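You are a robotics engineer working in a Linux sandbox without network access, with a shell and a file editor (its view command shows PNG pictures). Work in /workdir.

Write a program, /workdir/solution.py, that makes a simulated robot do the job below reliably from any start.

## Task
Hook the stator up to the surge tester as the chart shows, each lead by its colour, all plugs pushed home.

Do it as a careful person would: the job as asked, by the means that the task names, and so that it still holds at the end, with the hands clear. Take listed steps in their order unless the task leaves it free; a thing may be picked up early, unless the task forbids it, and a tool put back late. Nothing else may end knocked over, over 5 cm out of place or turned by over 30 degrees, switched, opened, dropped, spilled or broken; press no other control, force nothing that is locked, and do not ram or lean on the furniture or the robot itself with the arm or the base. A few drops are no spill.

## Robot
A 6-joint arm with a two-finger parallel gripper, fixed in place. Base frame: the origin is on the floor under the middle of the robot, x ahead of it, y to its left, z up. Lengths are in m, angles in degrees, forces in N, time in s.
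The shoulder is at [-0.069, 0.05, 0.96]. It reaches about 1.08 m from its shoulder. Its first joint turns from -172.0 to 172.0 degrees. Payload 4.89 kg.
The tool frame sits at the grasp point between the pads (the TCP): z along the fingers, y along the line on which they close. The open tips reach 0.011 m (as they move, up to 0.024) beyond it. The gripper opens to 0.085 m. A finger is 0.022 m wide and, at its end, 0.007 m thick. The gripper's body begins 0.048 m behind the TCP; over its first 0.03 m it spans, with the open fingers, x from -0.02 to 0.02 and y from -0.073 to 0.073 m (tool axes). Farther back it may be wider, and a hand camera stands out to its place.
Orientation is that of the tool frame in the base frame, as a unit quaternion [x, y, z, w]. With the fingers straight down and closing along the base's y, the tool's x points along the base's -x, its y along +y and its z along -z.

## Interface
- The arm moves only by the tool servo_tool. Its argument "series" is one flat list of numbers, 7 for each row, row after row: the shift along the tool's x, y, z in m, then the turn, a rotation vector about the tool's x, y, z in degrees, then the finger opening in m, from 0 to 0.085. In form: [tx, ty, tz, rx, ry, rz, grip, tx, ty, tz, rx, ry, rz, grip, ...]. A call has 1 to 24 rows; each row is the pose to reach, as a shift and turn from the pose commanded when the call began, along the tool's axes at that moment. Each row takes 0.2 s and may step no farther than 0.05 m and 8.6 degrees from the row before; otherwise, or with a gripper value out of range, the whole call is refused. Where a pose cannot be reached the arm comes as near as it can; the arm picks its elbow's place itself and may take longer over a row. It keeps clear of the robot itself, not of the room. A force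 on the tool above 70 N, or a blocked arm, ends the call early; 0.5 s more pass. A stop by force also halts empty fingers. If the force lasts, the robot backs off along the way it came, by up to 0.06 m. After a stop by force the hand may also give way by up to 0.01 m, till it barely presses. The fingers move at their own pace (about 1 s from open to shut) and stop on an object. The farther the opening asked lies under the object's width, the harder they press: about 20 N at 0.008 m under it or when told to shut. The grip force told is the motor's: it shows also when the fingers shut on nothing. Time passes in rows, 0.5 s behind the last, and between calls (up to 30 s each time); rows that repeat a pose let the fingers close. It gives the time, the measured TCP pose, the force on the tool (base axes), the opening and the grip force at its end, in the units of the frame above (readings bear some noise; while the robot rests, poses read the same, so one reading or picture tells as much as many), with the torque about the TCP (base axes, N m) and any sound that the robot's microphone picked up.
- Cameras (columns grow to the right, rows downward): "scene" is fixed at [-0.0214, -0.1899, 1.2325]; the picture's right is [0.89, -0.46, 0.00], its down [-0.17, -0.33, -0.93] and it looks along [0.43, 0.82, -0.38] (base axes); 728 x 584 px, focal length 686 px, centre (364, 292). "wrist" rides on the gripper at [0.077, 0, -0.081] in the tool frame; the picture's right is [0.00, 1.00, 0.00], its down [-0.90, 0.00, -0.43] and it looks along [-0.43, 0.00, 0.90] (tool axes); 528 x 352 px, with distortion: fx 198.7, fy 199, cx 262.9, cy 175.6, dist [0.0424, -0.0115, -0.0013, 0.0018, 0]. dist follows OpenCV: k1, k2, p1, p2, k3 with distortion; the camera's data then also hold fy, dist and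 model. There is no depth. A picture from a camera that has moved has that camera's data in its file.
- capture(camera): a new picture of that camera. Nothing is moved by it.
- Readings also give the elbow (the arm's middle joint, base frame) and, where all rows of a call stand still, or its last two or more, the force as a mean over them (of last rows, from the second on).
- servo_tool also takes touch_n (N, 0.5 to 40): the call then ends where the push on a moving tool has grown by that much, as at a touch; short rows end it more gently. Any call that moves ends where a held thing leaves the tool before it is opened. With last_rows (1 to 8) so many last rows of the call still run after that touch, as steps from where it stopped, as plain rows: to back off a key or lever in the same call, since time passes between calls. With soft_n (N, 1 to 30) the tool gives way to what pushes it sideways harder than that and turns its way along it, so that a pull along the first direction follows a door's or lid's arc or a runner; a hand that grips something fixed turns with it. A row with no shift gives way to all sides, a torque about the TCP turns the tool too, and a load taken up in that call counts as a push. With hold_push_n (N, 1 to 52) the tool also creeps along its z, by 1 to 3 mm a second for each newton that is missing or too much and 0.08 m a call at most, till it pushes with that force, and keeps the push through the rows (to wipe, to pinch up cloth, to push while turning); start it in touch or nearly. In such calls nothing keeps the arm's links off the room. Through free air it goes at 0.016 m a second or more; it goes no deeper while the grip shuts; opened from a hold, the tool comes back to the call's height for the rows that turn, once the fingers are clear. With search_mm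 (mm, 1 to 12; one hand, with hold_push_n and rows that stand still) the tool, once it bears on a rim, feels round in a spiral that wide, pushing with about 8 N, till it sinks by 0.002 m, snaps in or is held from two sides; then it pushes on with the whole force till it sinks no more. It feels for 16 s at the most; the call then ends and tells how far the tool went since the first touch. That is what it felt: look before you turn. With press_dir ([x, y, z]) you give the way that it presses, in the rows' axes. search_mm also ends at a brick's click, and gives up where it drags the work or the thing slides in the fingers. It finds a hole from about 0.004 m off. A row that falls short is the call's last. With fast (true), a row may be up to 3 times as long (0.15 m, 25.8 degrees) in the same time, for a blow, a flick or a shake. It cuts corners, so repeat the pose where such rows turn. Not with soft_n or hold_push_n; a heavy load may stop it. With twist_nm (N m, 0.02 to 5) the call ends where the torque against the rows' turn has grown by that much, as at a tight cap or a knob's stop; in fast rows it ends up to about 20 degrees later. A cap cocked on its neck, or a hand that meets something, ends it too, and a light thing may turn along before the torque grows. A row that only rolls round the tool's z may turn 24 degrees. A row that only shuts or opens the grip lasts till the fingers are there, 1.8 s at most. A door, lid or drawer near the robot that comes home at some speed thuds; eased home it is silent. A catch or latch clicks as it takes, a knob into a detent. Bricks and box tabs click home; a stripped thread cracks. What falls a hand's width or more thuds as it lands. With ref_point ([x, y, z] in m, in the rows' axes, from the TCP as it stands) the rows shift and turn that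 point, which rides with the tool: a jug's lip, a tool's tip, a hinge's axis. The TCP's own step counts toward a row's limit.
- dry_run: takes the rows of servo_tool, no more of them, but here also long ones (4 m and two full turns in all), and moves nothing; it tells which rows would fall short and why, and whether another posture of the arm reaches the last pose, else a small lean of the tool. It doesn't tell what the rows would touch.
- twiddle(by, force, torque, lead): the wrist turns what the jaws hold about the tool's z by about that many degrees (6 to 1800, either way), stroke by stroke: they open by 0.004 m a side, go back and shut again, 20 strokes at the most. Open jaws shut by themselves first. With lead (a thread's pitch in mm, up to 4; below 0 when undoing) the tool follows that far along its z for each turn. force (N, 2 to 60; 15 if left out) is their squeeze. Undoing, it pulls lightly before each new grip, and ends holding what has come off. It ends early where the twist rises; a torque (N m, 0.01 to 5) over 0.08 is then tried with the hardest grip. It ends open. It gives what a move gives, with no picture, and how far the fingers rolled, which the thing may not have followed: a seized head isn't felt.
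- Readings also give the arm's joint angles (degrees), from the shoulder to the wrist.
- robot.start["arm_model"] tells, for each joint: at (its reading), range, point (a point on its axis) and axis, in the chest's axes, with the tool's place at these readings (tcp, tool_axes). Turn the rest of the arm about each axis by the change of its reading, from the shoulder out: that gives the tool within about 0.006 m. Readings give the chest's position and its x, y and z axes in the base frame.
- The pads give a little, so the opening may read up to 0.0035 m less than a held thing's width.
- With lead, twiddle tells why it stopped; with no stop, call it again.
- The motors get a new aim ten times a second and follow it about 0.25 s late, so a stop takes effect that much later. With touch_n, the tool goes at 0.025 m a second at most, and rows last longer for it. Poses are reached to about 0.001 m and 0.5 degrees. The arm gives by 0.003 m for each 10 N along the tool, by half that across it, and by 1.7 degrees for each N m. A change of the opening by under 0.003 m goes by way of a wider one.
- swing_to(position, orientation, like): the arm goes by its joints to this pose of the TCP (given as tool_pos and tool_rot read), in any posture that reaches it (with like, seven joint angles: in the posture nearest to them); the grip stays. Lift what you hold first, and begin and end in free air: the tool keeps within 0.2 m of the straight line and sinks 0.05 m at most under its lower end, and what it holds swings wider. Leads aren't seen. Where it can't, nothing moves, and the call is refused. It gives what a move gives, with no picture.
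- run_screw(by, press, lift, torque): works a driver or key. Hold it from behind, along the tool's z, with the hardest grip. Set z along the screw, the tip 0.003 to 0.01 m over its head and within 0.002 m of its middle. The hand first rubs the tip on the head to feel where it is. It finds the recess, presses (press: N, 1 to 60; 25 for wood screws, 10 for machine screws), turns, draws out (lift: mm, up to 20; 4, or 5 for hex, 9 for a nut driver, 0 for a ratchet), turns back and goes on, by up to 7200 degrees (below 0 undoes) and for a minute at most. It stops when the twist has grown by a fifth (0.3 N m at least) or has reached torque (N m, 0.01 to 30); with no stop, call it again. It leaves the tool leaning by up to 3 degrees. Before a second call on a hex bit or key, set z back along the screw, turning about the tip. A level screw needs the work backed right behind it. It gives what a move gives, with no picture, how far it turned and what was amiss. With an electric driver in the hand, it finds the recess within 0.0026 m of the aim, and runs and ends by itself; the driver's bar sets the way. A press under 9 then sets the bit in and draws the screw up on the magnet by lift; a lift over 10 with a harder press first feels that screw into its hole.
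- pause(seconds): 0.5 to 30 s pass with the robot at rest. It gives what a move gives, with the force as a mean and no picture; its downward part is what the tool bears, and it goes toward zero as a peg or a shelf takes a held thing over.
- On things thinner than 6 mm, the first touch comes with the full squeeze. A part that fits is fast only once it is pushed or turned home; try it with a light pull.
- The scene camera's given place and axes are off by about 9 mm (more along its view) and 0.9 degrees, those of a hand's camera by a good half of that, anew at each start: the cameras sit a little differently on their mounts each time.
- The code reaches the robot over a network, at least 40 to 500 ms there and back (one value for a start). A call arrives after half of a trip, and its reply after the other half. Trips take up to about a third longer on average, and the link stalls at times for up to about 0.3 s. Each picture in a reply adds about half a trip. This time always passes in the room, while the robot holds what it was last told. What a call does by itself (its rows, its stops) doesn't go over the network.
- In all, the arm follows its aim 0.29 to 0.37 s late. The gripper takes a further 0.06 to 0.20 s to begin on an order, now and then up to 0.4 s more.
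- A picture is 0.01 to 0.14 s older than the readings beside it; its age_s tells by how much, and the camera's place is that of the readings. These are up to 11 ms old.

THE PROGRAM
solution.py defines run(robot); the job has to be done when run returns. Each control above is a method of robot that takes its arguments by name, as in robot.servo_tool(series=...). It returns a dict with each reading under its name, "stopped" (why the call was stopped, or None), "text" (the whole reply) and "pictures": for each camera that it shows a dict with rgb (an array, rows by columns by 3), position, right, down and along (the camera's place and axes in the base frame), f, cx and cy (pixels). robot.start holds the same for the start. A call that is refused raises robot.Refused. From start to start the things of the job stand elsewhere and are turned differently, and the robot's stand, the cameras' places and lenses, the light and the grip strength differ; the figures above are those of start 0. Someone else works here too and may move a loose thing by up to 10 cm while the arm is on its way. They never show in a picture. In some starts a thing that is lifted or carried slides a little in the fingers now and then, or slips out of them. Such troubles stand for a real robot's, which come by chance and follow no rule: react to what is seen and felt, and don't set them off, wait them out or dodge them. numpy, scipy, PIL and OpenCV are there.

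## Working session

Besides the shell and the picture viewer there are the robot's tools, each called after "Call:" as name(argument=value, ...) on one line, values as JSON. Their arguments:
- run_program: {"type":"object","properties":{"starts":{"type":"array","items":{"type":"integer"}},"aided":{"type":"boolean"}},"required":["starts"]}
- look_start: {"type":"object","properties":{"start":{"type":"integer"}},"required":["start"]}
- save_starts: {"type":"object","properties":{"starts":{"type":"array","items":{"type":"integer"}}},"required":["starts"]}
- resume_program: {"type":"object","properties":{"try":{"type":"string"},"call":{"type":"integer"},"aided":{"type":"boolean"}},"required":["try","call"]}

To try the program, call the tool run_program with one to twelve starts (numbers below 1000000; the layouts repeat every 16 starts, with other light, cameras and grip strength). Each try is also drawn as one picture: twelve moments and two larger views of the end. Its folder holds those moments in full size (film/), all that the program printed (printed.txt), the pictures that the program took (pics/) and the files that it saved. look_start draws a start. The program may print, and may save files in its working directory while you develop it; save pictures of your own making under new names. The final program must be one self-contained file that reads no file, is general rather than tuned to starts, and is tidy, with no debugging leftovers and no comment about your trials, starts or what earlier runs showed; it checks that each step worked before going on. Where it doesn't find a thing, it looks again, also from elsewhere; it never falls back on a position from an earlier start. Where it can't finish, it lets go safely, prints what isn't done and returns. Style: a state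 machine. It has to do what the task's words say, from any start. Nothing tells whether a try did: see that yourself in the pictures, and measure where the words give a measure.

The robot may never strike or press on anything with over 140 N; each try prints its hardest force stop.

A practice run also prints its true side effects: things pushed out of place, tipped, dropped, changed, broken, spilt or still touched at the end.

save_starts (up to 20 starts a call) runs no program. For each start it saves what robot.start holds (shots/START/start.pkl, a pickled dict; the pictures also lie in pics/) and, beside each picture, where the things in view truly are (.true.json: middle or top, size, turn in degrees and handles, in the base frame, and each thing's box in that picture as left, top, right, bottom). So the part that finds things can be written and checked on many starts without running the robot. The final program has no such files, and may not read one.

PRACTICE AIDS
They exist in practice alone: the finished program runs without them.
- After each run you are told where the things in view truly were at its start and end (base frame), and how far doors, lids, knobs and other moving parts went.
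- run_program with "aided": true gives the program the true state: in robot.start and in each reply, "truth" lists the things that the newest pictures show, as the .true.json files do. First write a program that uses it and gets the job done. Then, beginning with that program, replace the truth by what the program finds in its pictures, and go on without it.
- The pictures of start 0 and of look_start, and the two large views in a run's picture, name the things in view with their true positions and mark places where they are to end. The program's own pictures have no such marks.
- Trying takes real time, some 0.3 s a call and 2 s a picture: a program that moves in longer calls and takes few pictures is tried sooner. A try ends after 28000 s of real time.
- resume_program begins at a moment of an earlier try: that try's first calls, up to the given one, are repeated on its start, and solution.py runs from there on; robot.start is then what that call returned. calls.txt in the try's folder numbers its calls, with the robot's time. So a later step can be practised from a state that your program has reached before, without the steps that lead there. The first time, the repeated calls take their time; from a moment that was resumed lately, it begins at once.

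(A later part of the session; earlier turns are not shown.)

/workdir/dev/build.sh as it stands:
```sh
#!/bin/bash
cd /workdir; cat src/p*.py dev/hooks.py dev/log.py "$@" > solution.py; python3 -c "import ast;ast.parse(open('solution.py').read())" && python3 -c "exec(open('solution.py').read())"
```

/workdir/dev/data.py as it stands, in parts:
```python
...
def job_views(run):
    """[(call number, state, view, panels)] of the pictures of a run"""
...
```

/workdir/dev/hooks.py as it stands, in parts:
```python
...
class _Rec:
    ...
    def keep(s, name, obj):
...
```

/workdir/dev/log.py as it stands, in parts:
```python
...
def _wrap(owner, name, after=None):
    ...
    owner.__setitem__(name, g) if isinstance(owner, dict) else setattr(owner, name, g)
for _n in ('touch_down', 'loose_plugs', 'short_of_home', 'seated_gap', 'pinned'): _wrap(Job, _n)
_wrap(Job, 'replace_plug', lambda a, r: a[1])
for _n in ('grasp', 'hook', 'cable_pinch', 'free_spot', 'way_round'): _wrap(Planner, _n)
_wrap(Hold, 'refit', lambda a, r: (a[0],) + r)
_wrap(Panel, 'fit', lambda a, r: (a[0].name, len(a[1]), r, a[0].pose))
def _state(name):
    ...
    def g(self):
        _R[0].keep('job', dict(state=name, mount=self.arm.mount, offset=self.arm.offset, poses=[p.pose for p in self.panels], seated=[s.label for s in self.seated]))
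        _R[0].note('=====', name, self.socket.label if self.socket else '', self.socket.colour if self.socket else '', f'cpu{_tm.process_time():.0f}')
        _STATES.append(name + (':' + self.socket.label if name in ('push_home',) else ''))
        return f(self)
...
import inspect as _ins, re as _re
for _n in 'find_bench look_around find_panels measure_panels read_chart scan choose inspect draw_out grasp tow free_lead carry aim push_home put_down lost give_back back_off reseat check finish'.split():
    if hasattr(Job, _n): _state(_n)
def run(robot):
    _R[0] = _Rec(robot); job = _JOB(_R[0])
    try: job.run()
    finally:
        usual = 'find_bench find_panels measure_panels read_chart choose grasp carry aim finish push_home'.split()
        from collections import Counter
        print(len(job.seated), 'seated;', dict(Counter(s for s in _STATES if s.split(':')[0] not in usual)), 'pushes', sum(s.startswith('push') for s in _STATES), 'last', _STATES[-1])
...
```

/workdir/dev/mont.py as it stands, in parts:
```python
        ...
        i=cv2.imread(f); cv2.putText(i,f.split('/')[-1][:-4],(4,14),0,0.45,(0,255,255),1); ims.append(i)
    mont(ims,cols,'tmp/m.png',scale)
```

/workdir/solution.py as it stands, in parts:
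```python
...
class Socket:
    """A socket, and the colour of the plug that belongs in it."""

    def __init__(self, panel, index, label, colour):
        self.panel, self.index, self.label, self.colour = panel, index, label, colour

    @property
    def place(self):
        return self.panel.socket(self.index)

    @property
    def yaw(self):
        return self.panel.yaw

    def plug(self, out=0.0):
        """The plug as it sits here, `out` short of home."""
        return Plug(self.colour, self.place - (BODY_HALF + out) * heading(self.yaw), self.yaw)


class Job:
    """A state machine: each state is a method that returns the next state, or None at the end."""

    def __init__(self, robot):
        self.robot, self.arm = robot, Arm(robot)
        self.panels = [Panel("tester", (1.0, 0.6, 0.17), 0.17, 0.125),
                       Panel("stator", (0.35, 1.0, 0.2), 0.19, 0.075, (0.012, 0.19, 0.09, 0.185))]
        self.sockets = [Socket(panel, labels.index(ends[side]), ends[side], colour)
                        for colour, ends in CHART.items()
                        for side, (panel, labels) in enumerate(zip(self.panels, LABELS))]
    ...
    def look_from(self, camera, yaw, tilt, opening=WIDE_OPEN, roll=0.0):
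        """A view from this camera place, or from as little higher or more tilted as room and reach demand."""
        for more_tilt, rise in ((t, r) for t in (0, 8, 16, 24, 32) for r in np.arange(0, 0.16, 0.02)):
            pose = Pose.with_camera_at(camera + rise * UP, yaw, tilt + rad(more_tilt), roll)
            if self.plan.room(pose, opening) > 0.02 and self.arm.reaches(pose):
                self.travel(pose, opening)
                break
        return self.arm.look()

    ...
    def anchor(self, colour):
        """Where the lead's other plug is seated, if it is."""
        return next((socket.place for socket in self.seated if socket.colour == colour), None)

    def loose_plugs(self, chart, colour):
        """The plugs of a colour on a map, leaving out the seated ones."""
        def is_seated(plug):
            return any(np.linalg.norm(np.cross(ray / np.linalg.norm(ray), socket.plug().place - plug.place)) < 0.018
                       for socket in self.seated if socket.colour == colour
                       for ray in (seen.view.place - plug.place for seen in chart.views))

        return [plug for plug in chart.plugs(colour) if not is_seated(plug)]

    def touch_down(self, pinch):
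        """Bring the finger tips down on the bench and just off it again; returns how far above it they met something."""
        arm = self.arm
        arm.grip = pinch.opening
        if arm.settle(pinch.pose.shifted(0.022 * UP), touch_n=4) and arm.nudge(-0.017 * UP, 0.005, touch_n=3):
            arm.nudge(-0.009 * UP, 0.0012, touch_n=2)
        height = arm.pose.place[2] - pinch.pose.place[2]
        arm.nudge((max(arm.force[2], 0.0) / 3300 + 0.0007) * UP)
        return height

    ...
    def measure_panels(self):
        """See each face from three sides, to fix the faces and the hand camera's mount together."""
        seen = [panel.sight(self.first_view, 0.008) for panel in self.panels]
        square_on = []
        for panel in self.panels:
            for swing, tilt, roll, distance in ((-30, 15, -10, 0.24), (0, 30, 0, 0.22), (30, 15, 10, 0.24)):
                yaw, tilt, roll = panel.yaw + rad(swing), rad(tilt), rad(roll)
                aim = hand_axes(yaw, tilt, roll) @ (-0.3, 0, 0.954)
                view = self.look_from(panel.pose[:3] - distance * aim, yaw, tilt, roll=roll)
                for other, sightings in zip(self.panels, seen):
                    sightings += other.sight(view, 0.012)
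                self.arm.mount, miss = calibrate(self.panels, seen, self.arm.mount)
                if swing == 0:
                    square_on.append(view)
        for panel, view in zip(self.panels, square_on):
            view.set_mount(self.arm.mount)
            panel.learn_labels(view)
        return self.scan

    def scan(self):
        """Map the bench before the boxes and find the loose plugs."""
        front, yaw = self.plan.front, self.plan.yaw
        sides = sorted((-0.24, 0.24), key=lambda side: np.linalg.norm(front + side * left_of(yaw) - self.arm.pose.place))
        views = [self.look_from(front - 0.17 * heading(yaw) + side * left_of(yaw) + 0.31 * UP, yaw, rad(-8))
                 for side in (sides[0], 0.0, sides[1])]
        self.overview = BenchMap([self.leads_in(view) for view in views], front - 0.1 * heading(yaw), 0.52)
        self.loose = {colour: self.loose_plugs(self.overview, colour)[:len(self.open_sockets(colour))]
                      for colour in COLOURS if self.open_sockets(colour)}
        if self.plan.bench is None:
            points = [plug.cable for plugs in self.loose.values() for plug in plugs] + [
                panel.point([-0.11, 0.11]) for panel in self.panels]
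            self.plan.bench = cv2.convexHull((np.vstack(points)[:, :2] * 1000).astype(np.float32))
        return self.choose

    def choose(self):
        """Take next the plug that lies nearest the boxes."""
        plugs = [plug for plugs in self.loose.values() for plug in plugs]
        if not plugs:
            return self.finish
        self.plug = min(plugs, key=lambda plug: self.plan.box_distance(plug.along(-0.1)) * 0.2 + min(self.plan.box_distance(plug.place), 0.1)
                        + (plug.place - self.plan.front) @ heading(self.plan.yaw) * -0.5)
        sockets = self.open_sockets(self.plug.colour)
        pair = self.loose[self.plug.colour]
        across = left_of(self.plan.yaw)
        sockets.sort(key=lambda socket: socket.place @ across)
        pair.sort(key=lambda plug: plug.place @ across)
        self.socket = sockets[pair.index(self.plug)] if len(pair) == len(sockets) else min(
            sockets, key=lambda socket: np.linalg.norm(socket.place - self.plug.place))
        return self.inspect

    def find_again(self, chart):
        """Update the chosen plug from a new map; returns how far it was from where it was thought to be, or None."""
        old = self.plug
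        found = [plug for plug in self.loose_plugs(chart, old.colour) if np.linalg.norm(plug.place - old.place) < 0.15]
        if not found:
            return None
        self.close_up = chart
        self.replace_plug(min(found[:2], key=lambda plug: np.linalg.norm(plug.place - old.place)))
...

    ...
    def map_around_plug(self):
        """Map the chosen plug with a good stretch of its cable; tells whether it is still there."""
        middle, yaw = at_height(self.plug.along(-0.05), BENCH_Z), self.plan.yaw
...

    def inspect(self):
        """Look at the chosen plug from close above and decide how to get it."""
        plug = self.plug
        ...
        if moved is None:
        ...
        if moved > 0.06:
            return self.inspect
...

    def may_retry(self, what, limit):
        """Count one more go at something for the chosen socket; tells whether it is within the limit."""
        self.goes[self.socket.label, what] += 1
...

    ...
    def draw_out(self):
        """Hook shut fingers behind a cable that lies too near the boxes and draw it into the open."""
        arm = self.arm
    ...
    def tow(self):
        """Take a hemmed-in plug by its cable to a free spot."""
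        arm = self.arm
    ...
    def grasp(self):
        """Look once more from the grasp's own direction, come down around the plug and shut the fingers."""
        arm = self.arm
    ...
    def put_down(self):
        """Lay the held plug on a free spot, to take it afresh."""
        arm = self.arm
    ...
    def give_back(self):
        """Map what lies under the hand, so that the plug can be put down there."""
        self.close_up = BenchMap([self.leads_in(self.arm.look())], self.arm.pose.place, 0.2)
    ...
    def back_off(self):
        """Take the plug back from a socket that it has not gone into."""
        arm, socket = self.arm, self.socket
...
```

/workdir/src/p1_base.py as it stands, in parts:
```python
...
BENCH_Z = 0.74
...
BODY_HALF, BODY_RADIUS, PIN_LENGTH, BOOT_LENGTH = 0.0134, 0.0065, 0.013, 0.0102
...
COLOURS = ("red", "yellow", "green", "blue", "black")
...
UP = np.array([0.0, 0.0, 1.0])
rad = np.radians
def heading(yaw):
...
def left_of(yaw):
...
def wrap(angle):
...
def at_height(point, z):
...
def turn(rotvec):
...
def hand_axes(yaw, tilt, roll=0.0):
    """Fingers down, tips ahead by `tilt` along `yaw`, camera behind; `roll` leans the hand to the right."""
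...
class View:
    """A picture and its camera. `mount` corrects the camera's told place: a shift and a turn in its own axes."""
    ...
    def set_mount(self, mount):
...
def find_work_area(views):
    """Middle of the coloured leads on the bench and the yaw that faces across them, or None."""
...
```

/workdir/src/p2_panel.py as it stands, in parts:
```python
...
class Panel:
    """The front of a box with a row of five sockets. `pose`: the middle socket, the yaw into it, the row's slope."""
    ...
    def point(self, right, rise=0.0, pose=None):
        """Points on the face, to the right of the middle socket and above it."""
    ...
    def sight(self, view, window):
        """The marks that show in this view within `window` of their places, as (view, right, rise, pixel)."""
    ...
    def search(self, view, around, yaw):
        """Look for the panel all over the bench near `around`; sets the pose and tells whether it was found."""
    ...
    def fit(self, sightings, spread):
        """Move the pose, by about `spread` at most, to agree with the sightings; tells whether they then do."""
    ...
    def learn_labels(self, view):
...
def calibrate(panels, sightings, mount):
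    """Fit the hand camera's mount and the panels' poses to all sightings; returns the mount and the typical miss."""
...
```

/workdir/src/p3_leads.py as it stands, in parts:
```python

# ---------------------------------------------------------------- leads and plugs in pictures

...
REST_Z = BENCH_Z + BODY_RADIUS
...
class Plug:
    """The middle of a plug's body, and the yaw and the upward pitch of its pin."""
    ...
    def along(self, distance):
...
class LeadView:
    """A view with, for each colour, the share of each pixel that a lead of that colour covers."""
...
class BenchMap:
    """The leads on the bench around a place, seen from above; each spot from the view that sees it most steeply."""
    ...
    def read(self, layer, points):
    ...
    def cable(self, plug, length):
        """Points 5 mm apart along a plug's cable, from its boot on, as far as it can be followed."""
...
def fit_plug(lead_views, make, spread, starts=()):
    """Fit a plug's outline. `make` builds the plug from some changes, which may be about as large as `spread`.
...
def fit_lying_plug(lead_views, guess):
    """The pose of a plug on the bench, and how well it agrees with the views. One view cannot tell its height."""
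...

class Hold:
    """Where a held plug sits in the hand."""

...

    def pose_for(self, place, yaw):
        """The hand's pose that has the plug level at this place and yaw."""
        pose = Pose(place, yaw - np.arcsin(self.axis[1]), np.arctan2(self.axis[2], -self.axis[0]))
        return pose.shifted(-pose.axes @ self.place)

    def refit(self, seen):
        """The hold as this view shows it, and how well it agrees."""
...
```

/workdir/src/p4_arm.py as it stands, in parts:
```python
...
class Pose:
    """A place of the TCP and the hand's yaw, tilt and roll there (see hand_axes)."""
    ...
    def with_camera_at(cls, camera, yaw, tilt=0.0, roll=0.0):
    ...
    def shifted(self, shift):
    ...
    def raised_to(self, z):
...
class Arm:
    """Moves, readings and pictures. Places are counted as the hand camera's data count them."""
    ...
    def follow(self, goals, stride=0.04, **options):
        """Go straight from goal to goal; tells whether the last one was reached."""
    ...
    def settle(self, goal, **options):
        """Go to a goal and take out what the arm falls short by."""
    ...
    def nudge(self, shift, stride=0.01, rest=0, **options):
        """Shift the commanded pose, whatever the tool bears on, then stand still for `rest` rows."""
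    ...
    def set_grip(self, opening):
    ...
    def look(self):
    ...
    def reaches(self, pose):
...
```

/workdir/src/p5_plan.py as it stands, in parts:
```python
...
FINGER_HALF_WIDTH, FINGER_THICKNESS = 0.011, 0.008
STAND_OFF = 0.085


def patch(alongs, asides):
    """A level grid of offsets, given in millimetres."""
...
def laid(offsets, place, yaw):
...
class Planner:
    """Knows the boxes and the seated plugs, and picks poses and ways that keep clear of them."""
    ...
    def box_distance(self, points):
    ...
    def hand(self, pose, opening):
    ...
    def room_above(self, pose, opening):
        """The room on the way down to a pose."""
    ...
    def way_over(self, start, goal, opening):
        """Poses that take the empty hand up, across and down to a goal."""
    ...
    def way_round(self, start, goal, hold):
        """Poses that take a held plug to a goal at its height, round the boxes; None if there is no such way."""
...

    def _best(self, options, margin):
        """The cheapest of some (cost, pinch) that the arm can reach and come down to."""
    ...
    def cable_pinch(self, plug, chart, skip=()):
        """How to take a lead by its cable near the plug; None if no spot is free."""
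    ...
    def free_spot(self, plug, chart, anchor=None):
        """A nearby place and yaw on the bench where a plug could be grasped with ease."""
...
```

View /workdir/runs/013_start41/film.png

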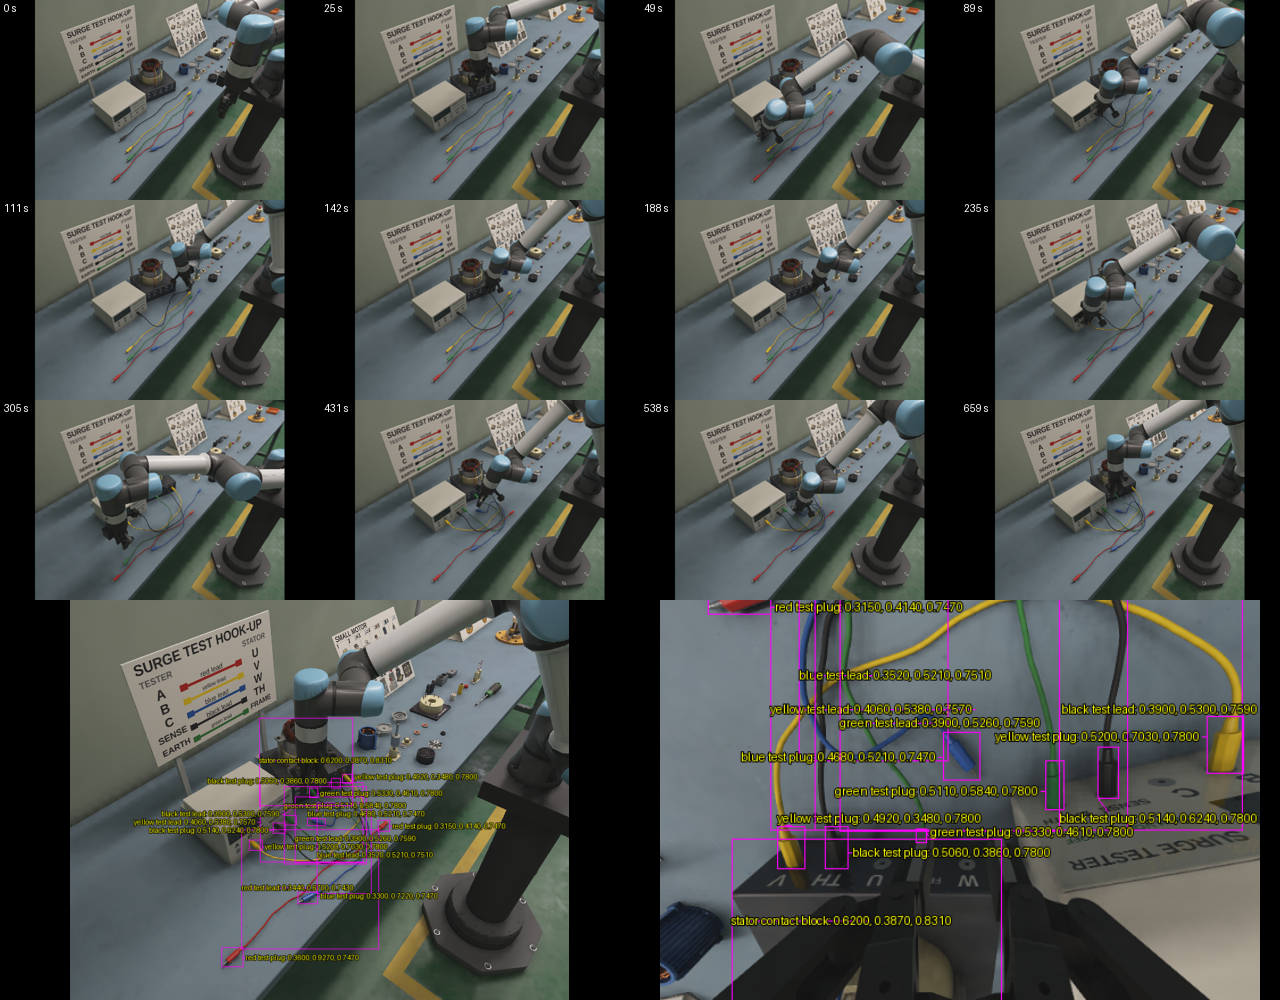

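```bash
cd /workdir && grep -n "=====\|refit\|short_of\|touch_down" runs/013_start35/trace.txt | sed -n 1,400p | grep -v "choose\|short_of" | sed "s/'//g; s/, /,/g" | cut -c1-130 | sed -n 5,60p; cat dev/mont.py; cat > tmp/b.py <<'E'
import sys; sys.path.insert(0,'dev')
from data import *
V=[x for x in job_views('runs/013_start35') if x[1]=='aim']
print([x[0] for x in V])
ims=[]
for n,st,v,P in V[:12]:
    a=v.rgb[60:260,183:343][...,::-1]; a=np.clip(255*(a/255)**0.6,0,255).astype(np.uint8)
    a=cv2.resize(a,None,fx=1.5,fy=1.5,interpolation=cv2.INTER_CUBIC); cv2.putText(a,str(n),(5,15),0,0.5,(0,255,255)); ims.append(a)
cv2.imwrite('tmp/m.png',np.vstack([np.hstack(ims[:6]),np.hstack(ims[6:12])]))
E
python3 tmp/b.py
```

```text
33:# ===== inspect SENSE black cpu7
39:# ===== grasp SENSE black cpu7
48:# touch_down -> -0.0002
50:# ===== carry SENSE black cpu8
53:# ===== aim SENSE black cpu8
55:# refit -> [hold[-1.2,0.0,22.9] y0.0 t20.1,hold[-1.5,0.7,22.9] y0.8 t20.8,1.0]
61:# ===== push_home SENSE black cpu8
74:# ===== inspect TH black cpu8
81:# ===== grasp TH black cpu8
90:# touch_down -> 0.0
92:# ===== carry TH black cpu9
95:# ===== aim TH black cpu9
97:# refit -> [hold[-2.1,0.0,23.0] y0.0 t19.8,hold[-1.4,0.6,23.8] y-0.0 t32.1,0.4286]
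98:# ===== give_back TH black cpu9
100:# ===== put_down TH black cpu9
108:# ===== inspect TH black cpu9
114:# ===== grasp TH black cpu10
125:# touch_down -> -0.0003
127:# ===== carry TH black cpu10
130:# ===== aim TH black cpu10
132:# refit -> [hold[-2.6,0.0,22.5] y-0.0 t19.7,hold[-1.7,0.6,23.6] y0.1 t31.3,0.6471]
137:# ===== push_home TH black cpu10
144:# ===== back_off TH black cpu10
146:# ===== aim TH black cpu10
148:# refit -> [hold[-1.7,0.6,23.6] y0.1 t31.3,hold[-1.1,0.6,23.8] y0.1 t28.7,0.5]
155:# ===== push_home TH black cpu10
163:# ===== back_off TH black cpu10
165:# ===== give_back TH black cpu10
167:# ===== put_down TH black cpu11
175:# ===== inspect TH black cpu11
181:# ===== grasp TH black cpu11
192:# touch_down -> -0.0002
194:# ===== carry TH black cpu11
197:# ===== aim TH black cpu11
199:# refit -> [hold[-2.9,0.0,22.8] y-0.0 t19.9,hold[-2.0,0.5,23.8] y-0.1 t33.9,0.5455]
206:# ===== push_home TH black cpu12
213:# ===== back_off TH black cpu12
215:# ===== aim TH black cpu12
217:# refit -> [hold[-2.0,0.5,23.8] y-0.1 t33.9,hold[-4.5,0.3,20.7] y0.2 t12.4,0.6538]
218:# ===== give_back TH black cpu12
220:# ===== put_down TH black cpu12
228:# ===== inspect TH black cpu12
234:# ===== grasp TH black cpu13
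244:# touch_down -> -0.0004
246:# ===== carry TH black cpu13
249:# ===== aim TH black cpu13
251:# refit -> [hold[-2.7,0.0,22.6] y0.0 t20.5,hold[-1.7,0.6,23.7] y0.1 t32.9,0.5238]
257:# ===== push_home TH black cpu13
266:# ===== back_off TH black cpu13
268:# ===== give_back TH black cpu13
270:# ===== put_down TH black cpu13
278:# ===== inspect TH black cpu13
284:# ===== grasp TH black cpu14
295:# touch_down -> -0.0002
297:# ===== carry TH black cpu14
300:# ===== aim TH black cpu14
import sys,cv2,numpy as np,glob
def mont(ims,cols,out,scale=1):
    h=max(i.shape[0] for i in ims);w=max(i.shape[1] for i in ims)
    rows=(len(ims)+cols-1)//cols
    M=np.zeros((rows*h,cols*w,3),np.uint8)
    for k,i in enumerate(ims): M[k//cols*h:k//cols*h+i.shape[0],k%cols*w:k%cols*w+i.shape[1]]=i
    if scale!=1: M=cv2.resize(M,None,fx=scale,fy=scale,interpolation=cv2.INTER_CUBIC if scale>1 else cv2.INTER_AREA)
    cv2.imwrite(out,M)
if __name__=='__main__':
    cols=int(sys.argv[1]); scale=float(sys.argv[2]); ims=[]
    for f in sys.argv[3:]:
        i=cv2.imread(f); cv2.putText(i,f.split('/')[-1][:-4],(4,14),0,0.45,(0,255,255),1); ims.append(i)
    mont(ims,cols,'tmp/m.png',scale)
[32, 34, 57, 76, 78, 85, 87, 115, 117, 126, 144, 146, 174, 176, 183, 202, 204, 230, 232, 241, 258, 277, 279, 306, 308, 318]
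```

View /workdir/tmp/m.png

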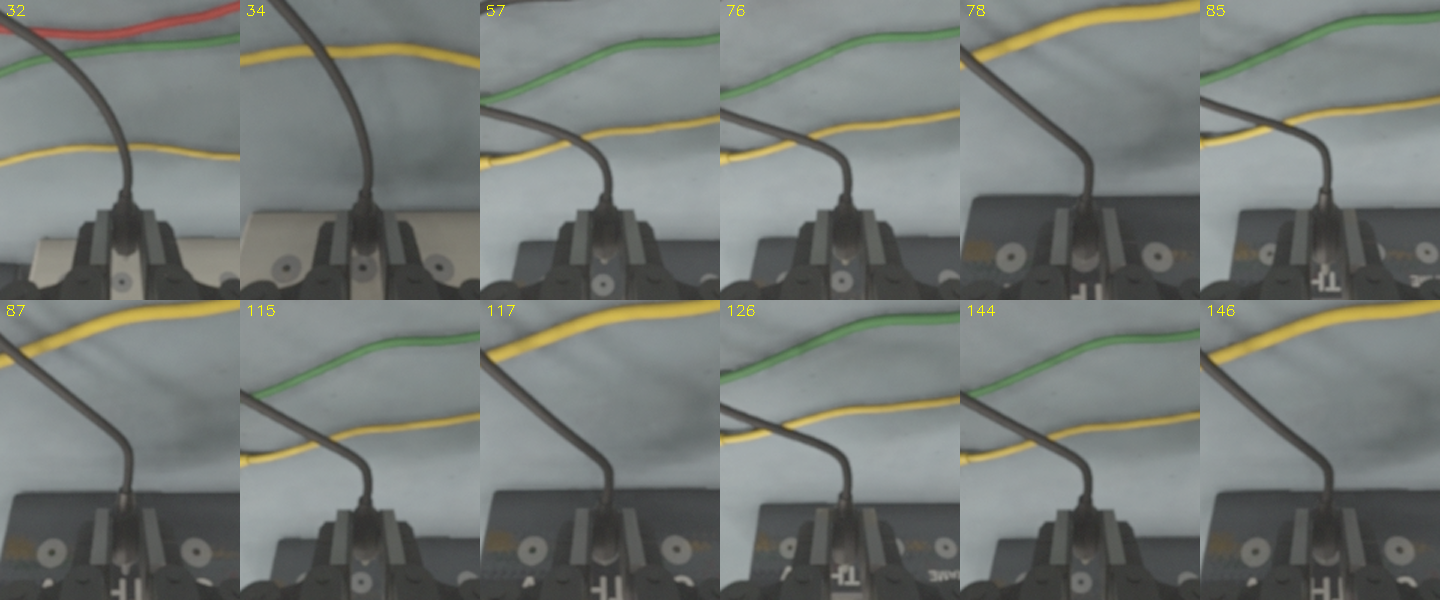

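```bash
cd /workdir && python3 - <<'E'
import re
def sub(f,a,b,n=1):
    s=open(f).read(); assert s.count(a)>=1,(f,a); open(f,'w').write(s.replace(a,b) if n==0 else s.replace(a,b,n))
sub('src/p3_leads.py','''    def pose_for(self, place, yaw):
        """The hand's pose that has the plug level at this place and yaw."""
        pose = Pose(place, yaw - np.arcsin(self.axis[1]), np.arctan2(self.axis[2], -self.axis[0]))
        return pose.shifted(-pose.axes @ self.place)
''','''    def pose_for(self, place, yaw, roll=0.0, tilt=None):
        """The hand's pose that has the plug at this place and yaw: level, unless the hand's tilt is given."""
        tilt = np.arctan2(self.axis[2], -self.axis[0]) if tilt is None else tilt
        pose = Pose(place, yaw - np.arcsin(self.axis[1]), tilt, roll)
        return pose.shifted(-pose.axes @ self.place)
''')
sub('src/p3_leads.py','''class Hold:
''','''def fit_seated_plug(seen, home):
    """How far a plug stands out from its home, and how well that agrees with the view."""
    def make(change):
        return Plug(home.colour, home.carry(change), home.yaw)

    starts = [np.array([-out, 0, 0]) for out in np.arange(0, PIN_LENGTH, 0.001)]
    plug, agreement = fit_plug([seen], make, np.array([0.01, 0.001, 1e-5]), starts)
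    return (home.place - plug.place) @ home.axis, agreement


class Hold:
''')
sub('src/p5_plan.py','''    def _best(self, options, margin):''','''    def roll_at(self, socket, hold):
        """The least roll of the hand about a held plug that leaves room to push it home and let go; None if none does."""
        options = []
        for roll in rad([0, 8, -8, 16, -16, 24, -24, 32, -32]):
            home = hold.pose_for(socket.plug().place, socket.yaw, roll)
            room = min(self.room(home, 2 * BODY_RADIUS), self.room(home, RELEASE))
            if room > 0.0012 and home.tilt < rad(38) and self.arm.reaches(home):
                others = min(panel.distance(self.hand(home, RELEASE)).min()
                             for panel in self.panels if panel is not socket.panel)
                options.append((abs(roll) - 40 * min(room, 0.003) - 40 * min(others, 0.008), roll))
        return min(options)[1] if options else None

    def _best(self, options, margin):''')
sub('src/p5_plan.py','STAND_OFF = 0.085\n','STAND_OFF, RELEASE = 0.085, 0.022\n')
E
cat > src/p6_job.py <<'E'


# ---------------------------------------------------------------- the job

CHART = {"red": ("A", "U"), "yellow": ("B", "V"), "blue": ("C", "W"),
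         "black": ("SENSE", "TH"), "green": ("EARTH", "FRAME")}
LABELS = (("A", "B", "C", "SENSE", "EARTH"), ("W", "FRAME", "U", "TH", "V"))
WIDE_OPEN = 0.085
CARRY_Z, SIGHT_Z, CLEAR_Z = BENCH_Z + 0.062, BENCH_Z + 0.125, BENCH_Z + 0.26
PUSH_FORCE, PUSH_STIFFNESS = 16.0, 3000.0
SIDESTEPS = ((0.0, 0.0), (-0.05, 0.1), (0.05, -0.1), (-0.1, -0.05), (0.03, 0.15))
MOST_STEPS, MOST_ROUNDS = 900, 5


class Socket:
    """A socket, and the colour of the plug that belongs in it."""

    def __init__(self, panel, index, label, colour):
        self.panel, self.index, self.label, self.colour = panel, index, label, colour

    @property
    def place(self):
        return self.panel.socket(self.index)

    @property
    def yaw(self):
        return self.panel.yaw

    def plug(self, out=0.0):
        """The plug as it sits here, `out` short of home."""
        return Plug(self.colour, self.place - (BODY_HALF + out) * heading(self.yaw), self.yaw)


class Job:
    """A state machine: each state is a method that returns the next state, or None at the end."""

    def __init__(self, robot):
        self.robot, self.arm = robot, Arm(robot)
        self.panels = [Panel("tester", (1.0, 0.6, 0.17), 0.17, 0.125),
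                       Panel("stator", (0.35, 1.0, 0.2), 0.19, 0.075, (0.012, 0.19, 0.09, 0.185))]
        self.sockets = [Socket(panel, labels.index(ends[side]), ends[side], colour)
                        for colour, ends in CHART.items()
                        for side, (panel, labels) in enumerate(zip(self.panels, LABELS))]
        self.seated, self.put_off = [], []
        self.plan = Planner(self.arm, self.panels, self.seated)
        self.area = self.first_view = self.close_up = None
        self.loose = {}
        self.plug = self.socket = self.pinch = self.hold = None
        self.roll, self.gap, self.rounds = 0.0, 0.0, 0
        self.tried_spots, self.goes = [], Counter()

    def run(self):
        state = self.find_bench
        for _ in range(MOST_STEPS):
            state = state()
            if state is None:
                return
        self.finish()

    # ------------------------------------------------------------ steps that states share

    def may_retry(self, what, limit):
        """Count one more go at something for the chosen socket; tells whether it is within the limit."""
        self.goes[self.socket, what] += 1
        return self.goes[self.socket, what] <= limit

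    def sidestep(self, what, yaw):
        """A shift of the viewpoint that differs each time that something is looked for."""
        ahead, aside = SIDESTEPS[self.goes[what] % len(SIDESTEPS)]
        self.goes[what] += 1
        return ahead * heading(yaw) + aside * left_of(yaw)

    def travel(self, goal, opening):
        """Take the empty hand to a goal over everything on the bench, feeling its way on the last stretch down."""
        arm = self.arm
        if all(panel.pose is not None for panel in self.panels):
            rise, over, _ = self.plan.way_over(arm.pose, goal, max(opening, arm.opening))
        else:
            rise, over = arm.pose.raised_to(CLEAR_Z), goal.raised_to(CLEAR_Z)
        if rise.place[2] > arm.pose.place[2] + 0.005:
            arm.follow([rise])
        arm.grip = opening
        if not arm.follow([over]) and (arm.reply["stopped"] or not arm.swing(over)):
            return False
        return over.place[2] < goal.place[2] + 0.001 or arm.follow([goal], touch_n=8)

    def look_from(self, camera, yaw, tilt, opening=WIDE_OPEN, roll=0.0):
        """A view from this camera place, or from as little higher or more tilted as room and reach demand."""
        for more_tilt, rise in ((t, r) for t in (0, 8, 16, 24, 32) for r in np.arange(0, 0.16, 0.02)):
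            pose = Pose.with_camera_at(camera + rise * UP, yaw, tilt + rad(more_tilt), roll)
            if self.plan.room(pose, opening) > 0.02 and self.arm.reaches(pose):
                self.travel(pose, opening)
                break
        return self.arm.look()

    def leads_in(self, view, hand_margin=2):
        return LeadView(view, self.panels, hand_margin)

    def open_sockets(self, colour):
        return [socket for socket in self.sockets if socket.colour == colour and socket not in self.seated]

    def anchor(self, colour):
        """Where the lead's other plug is seated, if it is."""
        return next((socket.place for socket in self.seated if socket.colour == colour), None)

    def loose_plugs(self, chart, colour):
        """The plugs of a colour on a map, leaving out the seated ones."""
        def is_seated(plug):
            return any(np.linalg.norm(np.cross(ray / np.linalg.norm(ray), socket.plug().place - plug.place)) < 0.018
                       for socket in self.seated if socket.colour == colour
                       for ray in (seen.view.place - plug.place for seen in chart.views))

        return [plug for plug in chart.plugs(colour) if not is_seated(plug)]

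    def find_again(self, chart):
        """Update the chosen plug from a new map; returns how far it was from where it was thought to be, or None."""
        old = self.plug
        found = [plug for plug in self.loose_plugs(chart, old.colour) if np.linalg.norm(plug.place - old.place) < 0.15]
        if not found:
            return None
        self.close_up = chart
        self.replace_plug(min(found[:2], key=lambda plug: np.linalg.norm(plug.place - old.place)))
        return np.linalg.norm(self.plug.along(0.03) - old.along(0.03)) + np.linalg.norm(self.plug.place - old.place)

    def replace_plug(self, plug):
        known = self.loose[plug.colour]
        known[known.index(self.plug)] = plug
        self.plug = plug

    def map_around_plug(self):
        """Map the chosen plug with a good stretch of its cable; tells whether it is still there."""
        middle, yaw = at_height(self.plug.along(-0.05), BENCH_Z), self.plan.yaw
        view = self.look_from(middle - 0.04 * heading(yaw) + 0.24 * UP, yaw, rad(-10))
        return self.find_again(BenchMap([self.leads_in(view)], middle, 0.3)) is not None

    def touch_down(self, pinch):
        """Bring the finger tips down on the bench and just off it again; returns how far above it they met something."""
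        arm = self.arm
        arm.grip = pinch.opening
        if arm.settle(pinch.pose.shifted(0.022 * UP), touch_n=4) and arm.nudge(-0.017 * UP, 0.005, touch_n=3):
            arm.nudge(-0.009 * UP, 0.0012, touch_n=2)
        height = arm.pose.place[2] - pinch.pose.place[2]
        arm.nudge((max(arm.force[2], 0.0) / 3300 + 0.0007) * UP)
        return height

    def still_held(self):
        return 0.0105 < self.arm.opening < 0.0145

    def lower_to(self, z):
        self.arm.nudge(min(z - self.arm.pose.place[2], 0.0) * UP, 0.003, touch_n=2.5)

    def let_go(self, opening=RELEASE):
        self.arm.set_grip(opening)
        self.hold = None

    def withdraw(self):
        self.arm.follow([self.arm.pose.raised_to(BENCH_Z + 0.1)], 0.02)

    def before_socket(self, z, tilt=None):
        """The hand's pose that has the held plug well before its socket at this height."""
        return self.hold.pose_for(at_height(self.socket.plug(STAND_OFF).place, z), self.socket.yaw, tilt=tilt)

    def short_of_home(self):
        return (self.socket.plug().place - self.hold.plug(self.arm.pose).place) @ heading(self.socket.yaw)

    # ------------------------------------------------------------ finding things

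    def find_bench(self):
        """Find the leads in the first pictures, or else by looking round from where the hand is."""
        arm = self.arm
        views = [] if self.area else [View(picture) for picture in self.robot.start["pictures"].values()]
        self.area = find_work_area(views) if views else None
        for _ in range(6):
            if self.area:
                return self.find_panels
            pose = Pose(arm.pose.raised_to(CLEAR_Z).place, arm.pose.yaw + rad(60), rad(15))
            if arm.reaches(pose) and self.travel(pose, WIDE_OPEN):
                views.append(arm.look())
            self.area = find_work_area(views + [View(self.robot.capture(camera="scene")["pictures"]["scene"])])
        return self.find_panels if self.area else self.finish

    def find_panels(self):
        """Find both faces from above the leads."""
        middle, yaw = self.area
        if self.goes["panels"] >= 2 * len(SIDESTEPS):
            return self.finish
        camera = middle - 0.11 * heading(yaw) + 0.3 * UP + self.sidestep("panels", yaw)
        self.travel(Pose.with_camera_at(camera, yaw, rad(22)), WIDE_OPEN)
        self.first_view = self.arm.look()
        if all([panel.search(self.first_view, middle + 0.15 * heading(yaw), yaw) for panel in self.panels]):
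            return self.scan if all(panel.labels for panel in self.panels) else self.measure_panels
        return self.find_panels if self.goes["panels"] % len(SIDESTEPS) else self.find_bench

    def measure_panels(self):
        """See each face from three sides, to fix the faces and the hand camera's mount together."""
        seen = [panel.sight(self.first_view, 0.008) for panel in self.panels]
        square_on, mount, miss = [], self.arm.mount, np.inf
        for panel, own in zip(self.panels, seen):
            for swing, tilt, roll, distance in ((-30, 15, -10, 0.24), (0, 30, 0, 0.22), (30, 15, 10, 0.24)):
                yaw, tilt, roll = panel.yaw + rad(swing), rad(tilt), rad(roll)
                aim = hand_axes(yaw, tilt, roll) @ (-0.3, 0, 0.954)
                view = self.look_from(panel.pose[:3] - distance * aim, yaw, tilt, roll=roll)
                for other, sightings in zip(self.panels, seen):
                    sightings += other.sight(view, 0.012)
                self.arm.mount, miss = calibrate(self.panels, seen, self.arm.mount)
                if miss > 0.5 or sum(sighting[0] is view for sighting in own) < 2:
                    self.arm.mount = mount
                    return self.find_panels
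                if swing == 0:
                    square_on.append(view)
        for panel, view in zip(self.panels, square_on):
            view.set_mount(self.arm.mount)
            panel.learn_labels(view)
        return self.scan

    def scan(self):
        """Map the bench before the boxes and find the loose plugs."""
        front, yaw = self.plan.front, self.plan.yaw
        middle = front - 0.17 * heading(yaw) + 0.31 * UP + 0.6 * self.sidestep("plugs", yaw)
        cameras = sorted((middle + side * left_of(yaw) for side in (-0.24, 0.24)),
                         key=lambda camera: np.linalg.norm(camera - self.arm.pose.place))
        views = [self.look_from(camera, yaw, rad(-8)) for camera in (cameras[0], middle, cameras[1])]
        chart = BenchMap([self.leads_in(view) for view in views], front - 0.1 * heading(yaw), 0.52)
        self.loose = {colour: self.loose_plugs(chart, colour)[:len(self.open_sockets(colour))] for colour in COLOURS}
        if self.plan.bench is None:
            points = [plug.cable for plugs in self.loose.values() for plug in plugs] + [
                panel.point([-0.11, 0.11]) for panel in self.panels]
            self.plan.bench = cv2.convexHull((np.vstack(points)[:, :2] * 1000).astype(np.float32))
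        return self.choose

    def socket_for(self, plug):
        """The left plug of a lead goes to the left socket, the right one to the right."""
        across = left_of(self.plan.yaw)
        sockets = sorted(self.open_sockets(plug.colour), key=lambda socket: socket.place @ across)
        pair = sorted(self.loose[plug.colour], key=lambda other: other.place @ across)
        if len(pair) == len(sockets):
            return sockets[pair.index(plug)]
        return min(sockets, key=lambda socket: np.linalg.norm(socket.place - plug.place))

    def choose(self):
        """Take next the plug that lies nearest the boxes."""
        def order(plug):
            before = (self.plan.front - plug.place) @ heading(self.plan.yaw)
            return (min(self.plan.box_distance(plug.place), 0.1) + 0.2 * self.plan.box_distance(plug.along(-0.1))
                    + 0.5 * before)

        plugs = [plug for plugs in self.loose.values() for plug in plugs if self.socket_for(plug) not in self.put_off]
        if not plugs:
            return self.check
        self.plug = min(plugs, key=order)
        self.socket = self.socket_for(self.plug)
        return self.inspect

    def postpone(self):
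        """Leave the chosen socket for the next round."""
        self.put_off.append(self.socket)
        return self.choose

    def inspect(self):
        """Look at the chosen plug from close above and decide how to get it."""
        plug = self.plug
        if not self.may_retry("inspect", 16):
            return self.postpone
        view = self.look_from(at_height(plug.along(-0.05), BENCH_Z + 0.17), plug.yaw, 0.0, 0.03)
        moved = self.find_again(BenchMap([self.leads_in(view)], plug.along(-0.02), 0.2))
        if moved is None:
            if not self.may_retry("find", 4):
                return self.postpone
            return self.inspect if self.goes[self.socket, "find"] % 2 and self.map_around_plug() else self.scan
        if moved > 0.06:
            return self.inspect
        plug, chart = self.plug, self.close_up
        self.pinch = self.plan.grasp(plug, chart)
        if self.pinch is None:
            return self.draw_out
        over_it = chart.read(chart.others(plug.colour), laid(patch(range(-10, 12), (0,)), plug.place, plug.yaw))
        return self.tow if over_it.max() > 0.7 and self.may_retry("uncover", 2) else self.grasp

    # ------------------------------------------------------------ getting hold of a plug

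    def draw_out(self):
        """Hook shut fingers behind a cable that lies too near the boxes and draw it into the open."""
        arm = self.arm
        if not self.map_around_plug():
            return self.scan
        hook = self.plan.hook(self.plug, self.close_up, self.tried_spots)
        if hook is None or not self.may_retry("draw", 6):
            return self.postpone
        if self.travel(hook.pose.shifted(0.05 * UP), 0.0) and self.touch_down(hook) < 0.003:
            arm.nudge(-hook.stroke * heading(hook.pose.yaw), 0.005, touch_n=6)
            arm.nudge(0.004 * heading(hook.pose.yaw) + 0.003 * UP)
        else:
            self.tried_spots.append(hook.pose.place)
        self.withdraw()
        return self.inspect

    def tow(self):
        """Take a hemmed-in plug by its cable to a free spot."""
        arm = self.arm
        if not self.map_around_plug():
            return self.scan
        plug = self.plug
        pinch = self.plan.cable_pinch(plug, self.close_up, self.tried_spots)
        spot = self.plan.free_spot(plug, self.close_up, self.anchor(plug.colour))
        if pinch is None or spot is None:
            return self.draw_out
        if not self.may_retry("tow", 4):
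            return self.postpone
        self.tried_spots.append(pinch.pose.place)
        if self.travel(pinch.pose.shifted(0.05 * UP), pinch.opening) and self.touch_down(pinch) < 0.0045:
            arm.set_grip(0.0)
            if 0.002 < arm.opening < 0.0065:
                start, swing = arm.pose, wrap(spot.yaw - plug.yaw)
                end = Pose(spot.place + turn(swing * UP) @ (start.place - plug.place), start.yaw + swing, start.tilt)
                if arm.follow([start.shifted(0.015 * UP), end.shifted(0.015 * UP)], 0.01, touch_n=5):
                    self.replace_plug(spot)
                self.lower_to(start.place[2])
            self.let_go(pinch.opening)
        self.withdraw()
        return self.inspect

    def grasp(self):
        """Look once more from the grasp's own direction, come down around the plug and shut the fingers."""
        arm = self.arm
        if not self.may_retry("grasp", 6):
            return self.postpone
        if not self.travel(self.pinch.pose.shifted(0.05 * UP), self.pinch.opening):
            return self.find_panels
        plug, agreement = fit_lying_plug(self.close_up.views + [self.leads_in(arm.look())], self.plug)
        self.pinch = self.plan.grasp(plug, self.close_up, 0.002)
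        if agreement < 0.5 or self.pinch is None:
            return self.inspect
        if plug.place[2] < REST_Z + 0.0015:
            plug = Plug(plug.colour, at_height(plug.place, REST_Z), plug.yaw)
        height = self.touch_down(self.pinch)
        if height < 0.007:
            arm.set_grip(0.0)
            if arm.opening > 0.0142:
                self.let_go(self.pinch.opening)
                arm.nudge((0.005 - height) * UP)
                arm.set_grip(0.0)
                height = 0.005
        if height >= 0.007 or not 0.0105 < arm.opening < 0.0142:
            hindered = arm.opening > 0.0105
            self.let_go(self.pinch.opening)
            self.withdraw()
            return self.tow if hindered else self.inspect
        self.hold = Hold(Plug(plug.colour, plug.place, arm.pose.yaw, plug.pitch), arm.pose)
        self.hold.place[1] = 0.0
        return self.carry if height - (plug.place[2] - REST_Z) < 0.0035 else self.put_down

    def give_back(self):
        """Map what lies under the hand, so that the plug can be put down there."""
        self.close_up = BenchMap([self.leads_in(self.arm.look())], self.arm.pose.place, 0.2)
        return self.put_down

    def put_down(self):
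        """Lay the held plug on a free spot, to take it afresh."""
        arm = self.arm
        plug = self.hold.plug(arm.pose)
        spot = self.plan.free_spot(plug, self.close_up, self.anchor(plug.colour)) or plug
        lifted = arm.pose.shifted(max(REST_Z + 0.02 - plug.place[2], 0.0) * UP)
        goal = Pose(lifted.place + at_height(spot.place - plug.place, 0.0), spot.yaw, rad(20))
        arm.follow([lifted] + (self.plan.way_round(lifted, goal, self.hold) or []), 0.02, touch_n=4)
        self.lower_to(arm.pose.place[2] + REST_Z - self.hold.plug(arm.pose).place[2])
        plug = self.hold.plug(arm.pose)
        self.replace_plug(Plug(plug.colour, at_height(plug.place, REST_Z), plug.yaw))
        self.let_go()
        self.withdraw()
        return self.inspect if self.goes[self.socket, "astray"] == 0 else self.find_panels

    def lost(self):
        """The plug has left the fingers; they may still have its cable."""
        if self.arm.opening > 0.002 and self.plan.room_above(self.arm.pose.shifted(-0.05 * UP), RELEASE) > 0.005:
            self.lower_to(BENCH_Z + 0.04)
        self.let_go()
        self.withdraw()
        return self.scan

    # ------------------------------------------------------------ plugging in

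    def carry(self):
        """Lift the plug and bring it high before its socket."""
        arm = self.arm
        lifted = arm.pose.shifted(max(CARRY_Z - self.hold.plug(arm.pose).place[2], 0.0) * UP)
        way = self.plan.way_round(lifted, self.before_socket(SIGHT_Z, rad(25)), self.hold)
        arrived = way is not None and arm.follow([lifted] + way, 0.02, touch_n=4)
        if not self.still_held():
            return self.lost
        return self.sight_socket if arrived else self.give_back

    def sight_socket(self):
        """See past the fingers that the box is still in its place."""
        panel, view = self.socket.panel, self.arm.look()
        sightings = panel.sight(view, 0.006)
        self.goes[self.socket, "astray"] = 0
        if len(sightings) >= 3 and any(rise for _, _, rise, _ in sightings) and panel.fit(
                sightings, (0.002, 0.002, 0.0003, 0.01, 0.001)):
            return self.aim
        if panel.search(view, self.plan.front, self.plan.yaw) and self.may_retry("follow", 3):
            return self.carry
        self.goes[self.socket, "astray"] = 1
        return self.give_back

    def aim(self):
        """Measure the plug in the hand with the bench behind it, then set the pin before the hole."""
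        arm, socket = self.arm, self.socket
        arm.follow([self.before_socket(CARRY_Z, rad(3))], 0.02, touch_n=4)
        if not self.still_held():
            return self.lost
        hold, agreement = self.hold.refit(self.leads_in(arm.look(), 0))
        if agreement < 0.5:
            return self.give_back
        thought, seen = self.hold.plug(arm.pose), hold.plug(arm.pose)
        if max(np.linalg.norm(seen.along(end) - thought.along(end)) for end in (-0.013, 0.026)) > 0.0028:
            self.hold = hold
        self.hold.place[1] = hold.place[1]
        self.roll = self.plan.roll_at(socket, self.hold)
        if self.roll is None:
            return self.give_back
        near, before = (self.hold.pose_for(socket.plug(PIN_LENGTH + out).place, socket.yaw, self.roll)
                        for out in (0.008, 0.004))
        way = [self.hold.pose_for(at_height(socket.plug(0.06).place, CARRY_Z), socket.yaw, self.roll),
               near.shifted((CARRY_Z - socket.place[2]) * UP), near]
        return self.push_home if arm.follow(way, 0.02, touch_n=4) and arm.settle(before) else self.back_off

    def back_off(self):
        """Take the plug back from a socket that it has not gone into."""
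        arm, socket = self.arm, self.socket
        out = arm.pose.shifted(-0.022 * heading(socket.yaw))
        arm.follow([out, out.shifted(0.02 * UP - 0.03 * heading(socket.yaw))], 0.01, touch_n=14)
        if not self.still_held():
            return self.lost
        self.goes[socket, "miss"] += 1
        return self.carry if self.goes[socket, "miss"] % 2 else self.give_back

    def press(self):
        """Push the held plug on, with less force than would shift the box; tells whether it snapped home."""
        arm, ahead = self.arm, heading(self.socket.yaw)
        for _ in range(8):
            missing = PUSH_FORCE + arm.force @ ahead
            if missing < 1.5 or (arm.sounds and missing < 6) or self.short_of_home() < -0.008:
                break
            arm.nudge(missing / PUSH_STIFFNESS * ahead, 0.0015, rest=2)
        home = bool(arm.sounds) and self.short_of_home() < 0.004
        arm.nudge(min(arm.force @ ahead + 2, 0) / PUSH_STIFFNESS * ahead, 0.003, rest=2)
        return home

    def push_home(self):
        """Feel the pin into the hole and push until the plug snaps in."""
        arm, ahead = self.arm, heading(self.socket.yaw)
        arm.sounds.clear()
        arm.nudge((self.short_of_home() - 0.005) * ahead, 0.002, touch_n=3)
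        if self.short_of_home() > PIN_LENGTH - 0.004:
            arm.nudge(np.zeros(3), rest=4, hold_push_n=9, search_mm=5, press_dir=(ahead @ arm.pose.axes).tolist())
        if not self.press():
            return self.back_off
        self.seated.append(self.socket)
        self.loose[self.plug.colour].remove(self.plug)
        return self.release

    def release(self):
        """Let go of a seated plug and leave it upward."""
        arm, ahead = self.arm, heading(self.socket.yaw)
        self.let_go()
        up = turn(ahead * self.roll) @ UP
        arm.follow([arm.pose.shifted(0.025 * up - 0.004 * ahead), arm.pose.shifted(0.06 * up - 0.03 * ahead)], 0.02)
        return self.choose

    # ------------------------------------------------------------ the end

    def check(self):
        """Look at every plug that was pushed home; start another round while anything is left to do."""
        self.rounds += 1
        self.put_off.clear()
        self.goes = Counter({what: count for what, count in self.goes.items() if not isinstance(what, tuple)})
        for panel in self.panels:
            view = self.look_from(at_height(panel.pose[:3], BENCH_Z + 0.22) - 0.11 * heading(panel.yaw), panel.yaw, 0.0)
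            seen = self.leads_in(view)
            for socket in [socket for socket in self.seated if socket.panel is panel]:
                gap, agreement = fit_seated_plug(seen, socket.plug())
        if len(self.seated) < len(self.sockets) and self.rounds < MOST_ROUNDS:
            return self.scan
        return self.finish

    def finish(self):
        """Lay down what the hand holds, draw it clear and tell what is not done."""
        if self.hold:
            self.lower_to(BENCH_Z + 0.03)
            self.let_go()
        self.arm.follow([self.arm.pose.raised_to(CLEAR_Z)])
        missing = [f"{socket.colour} plug in {socket.label}" for socket in self.sockets if socket not in self.seated]
        print("Not done: " + ", ".join(missing) if missing else "All ten plugs are home.")


def run(robot):
    Job(robot).run()
E
python3 - <<'E'
s=open('/workdir/dev/log.py').read()
s=s.replace("free_lead carry aim","free_lead carry sight_socket postpone release aim")
s=s.replace("grasp carry aim finish push_home'","grasp carry aim finish push_home sight_socket release'")
s=s.replace("'free_spot', 'way_round')","'free_spot', 'way_round', 'roll_at')")
s=s.replace("_wrap(Hold, 'refit'","_wrap(globals(), 'fit_seated_plug', lambda a, r: (a[1].colour,) + r)\n_wrap(Job, 'press', lambda a, r: (r, a[0].hold, Hold(a[0].socket.plug(), a[0].arm.pose)))\n_wrap(Hold, 'refit'")
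s=s.replace("_R[0].keep('job', dict(","_R[0].keep('job', dict(plug=self.plug and (self.plug.colour, self.plug.place, self.plug.yaw), socket=self.socket and self.socket.label, hold=self.hold and (self.hold.place.copy(), self.hold.axis.copy()), ")
s=s.replace("'short_of_home', ","")
open('/workdir/dev/log.py','w').write(s)
E
dev/build.sh; python3 -c "import solution"
```

```text
(no output)
```

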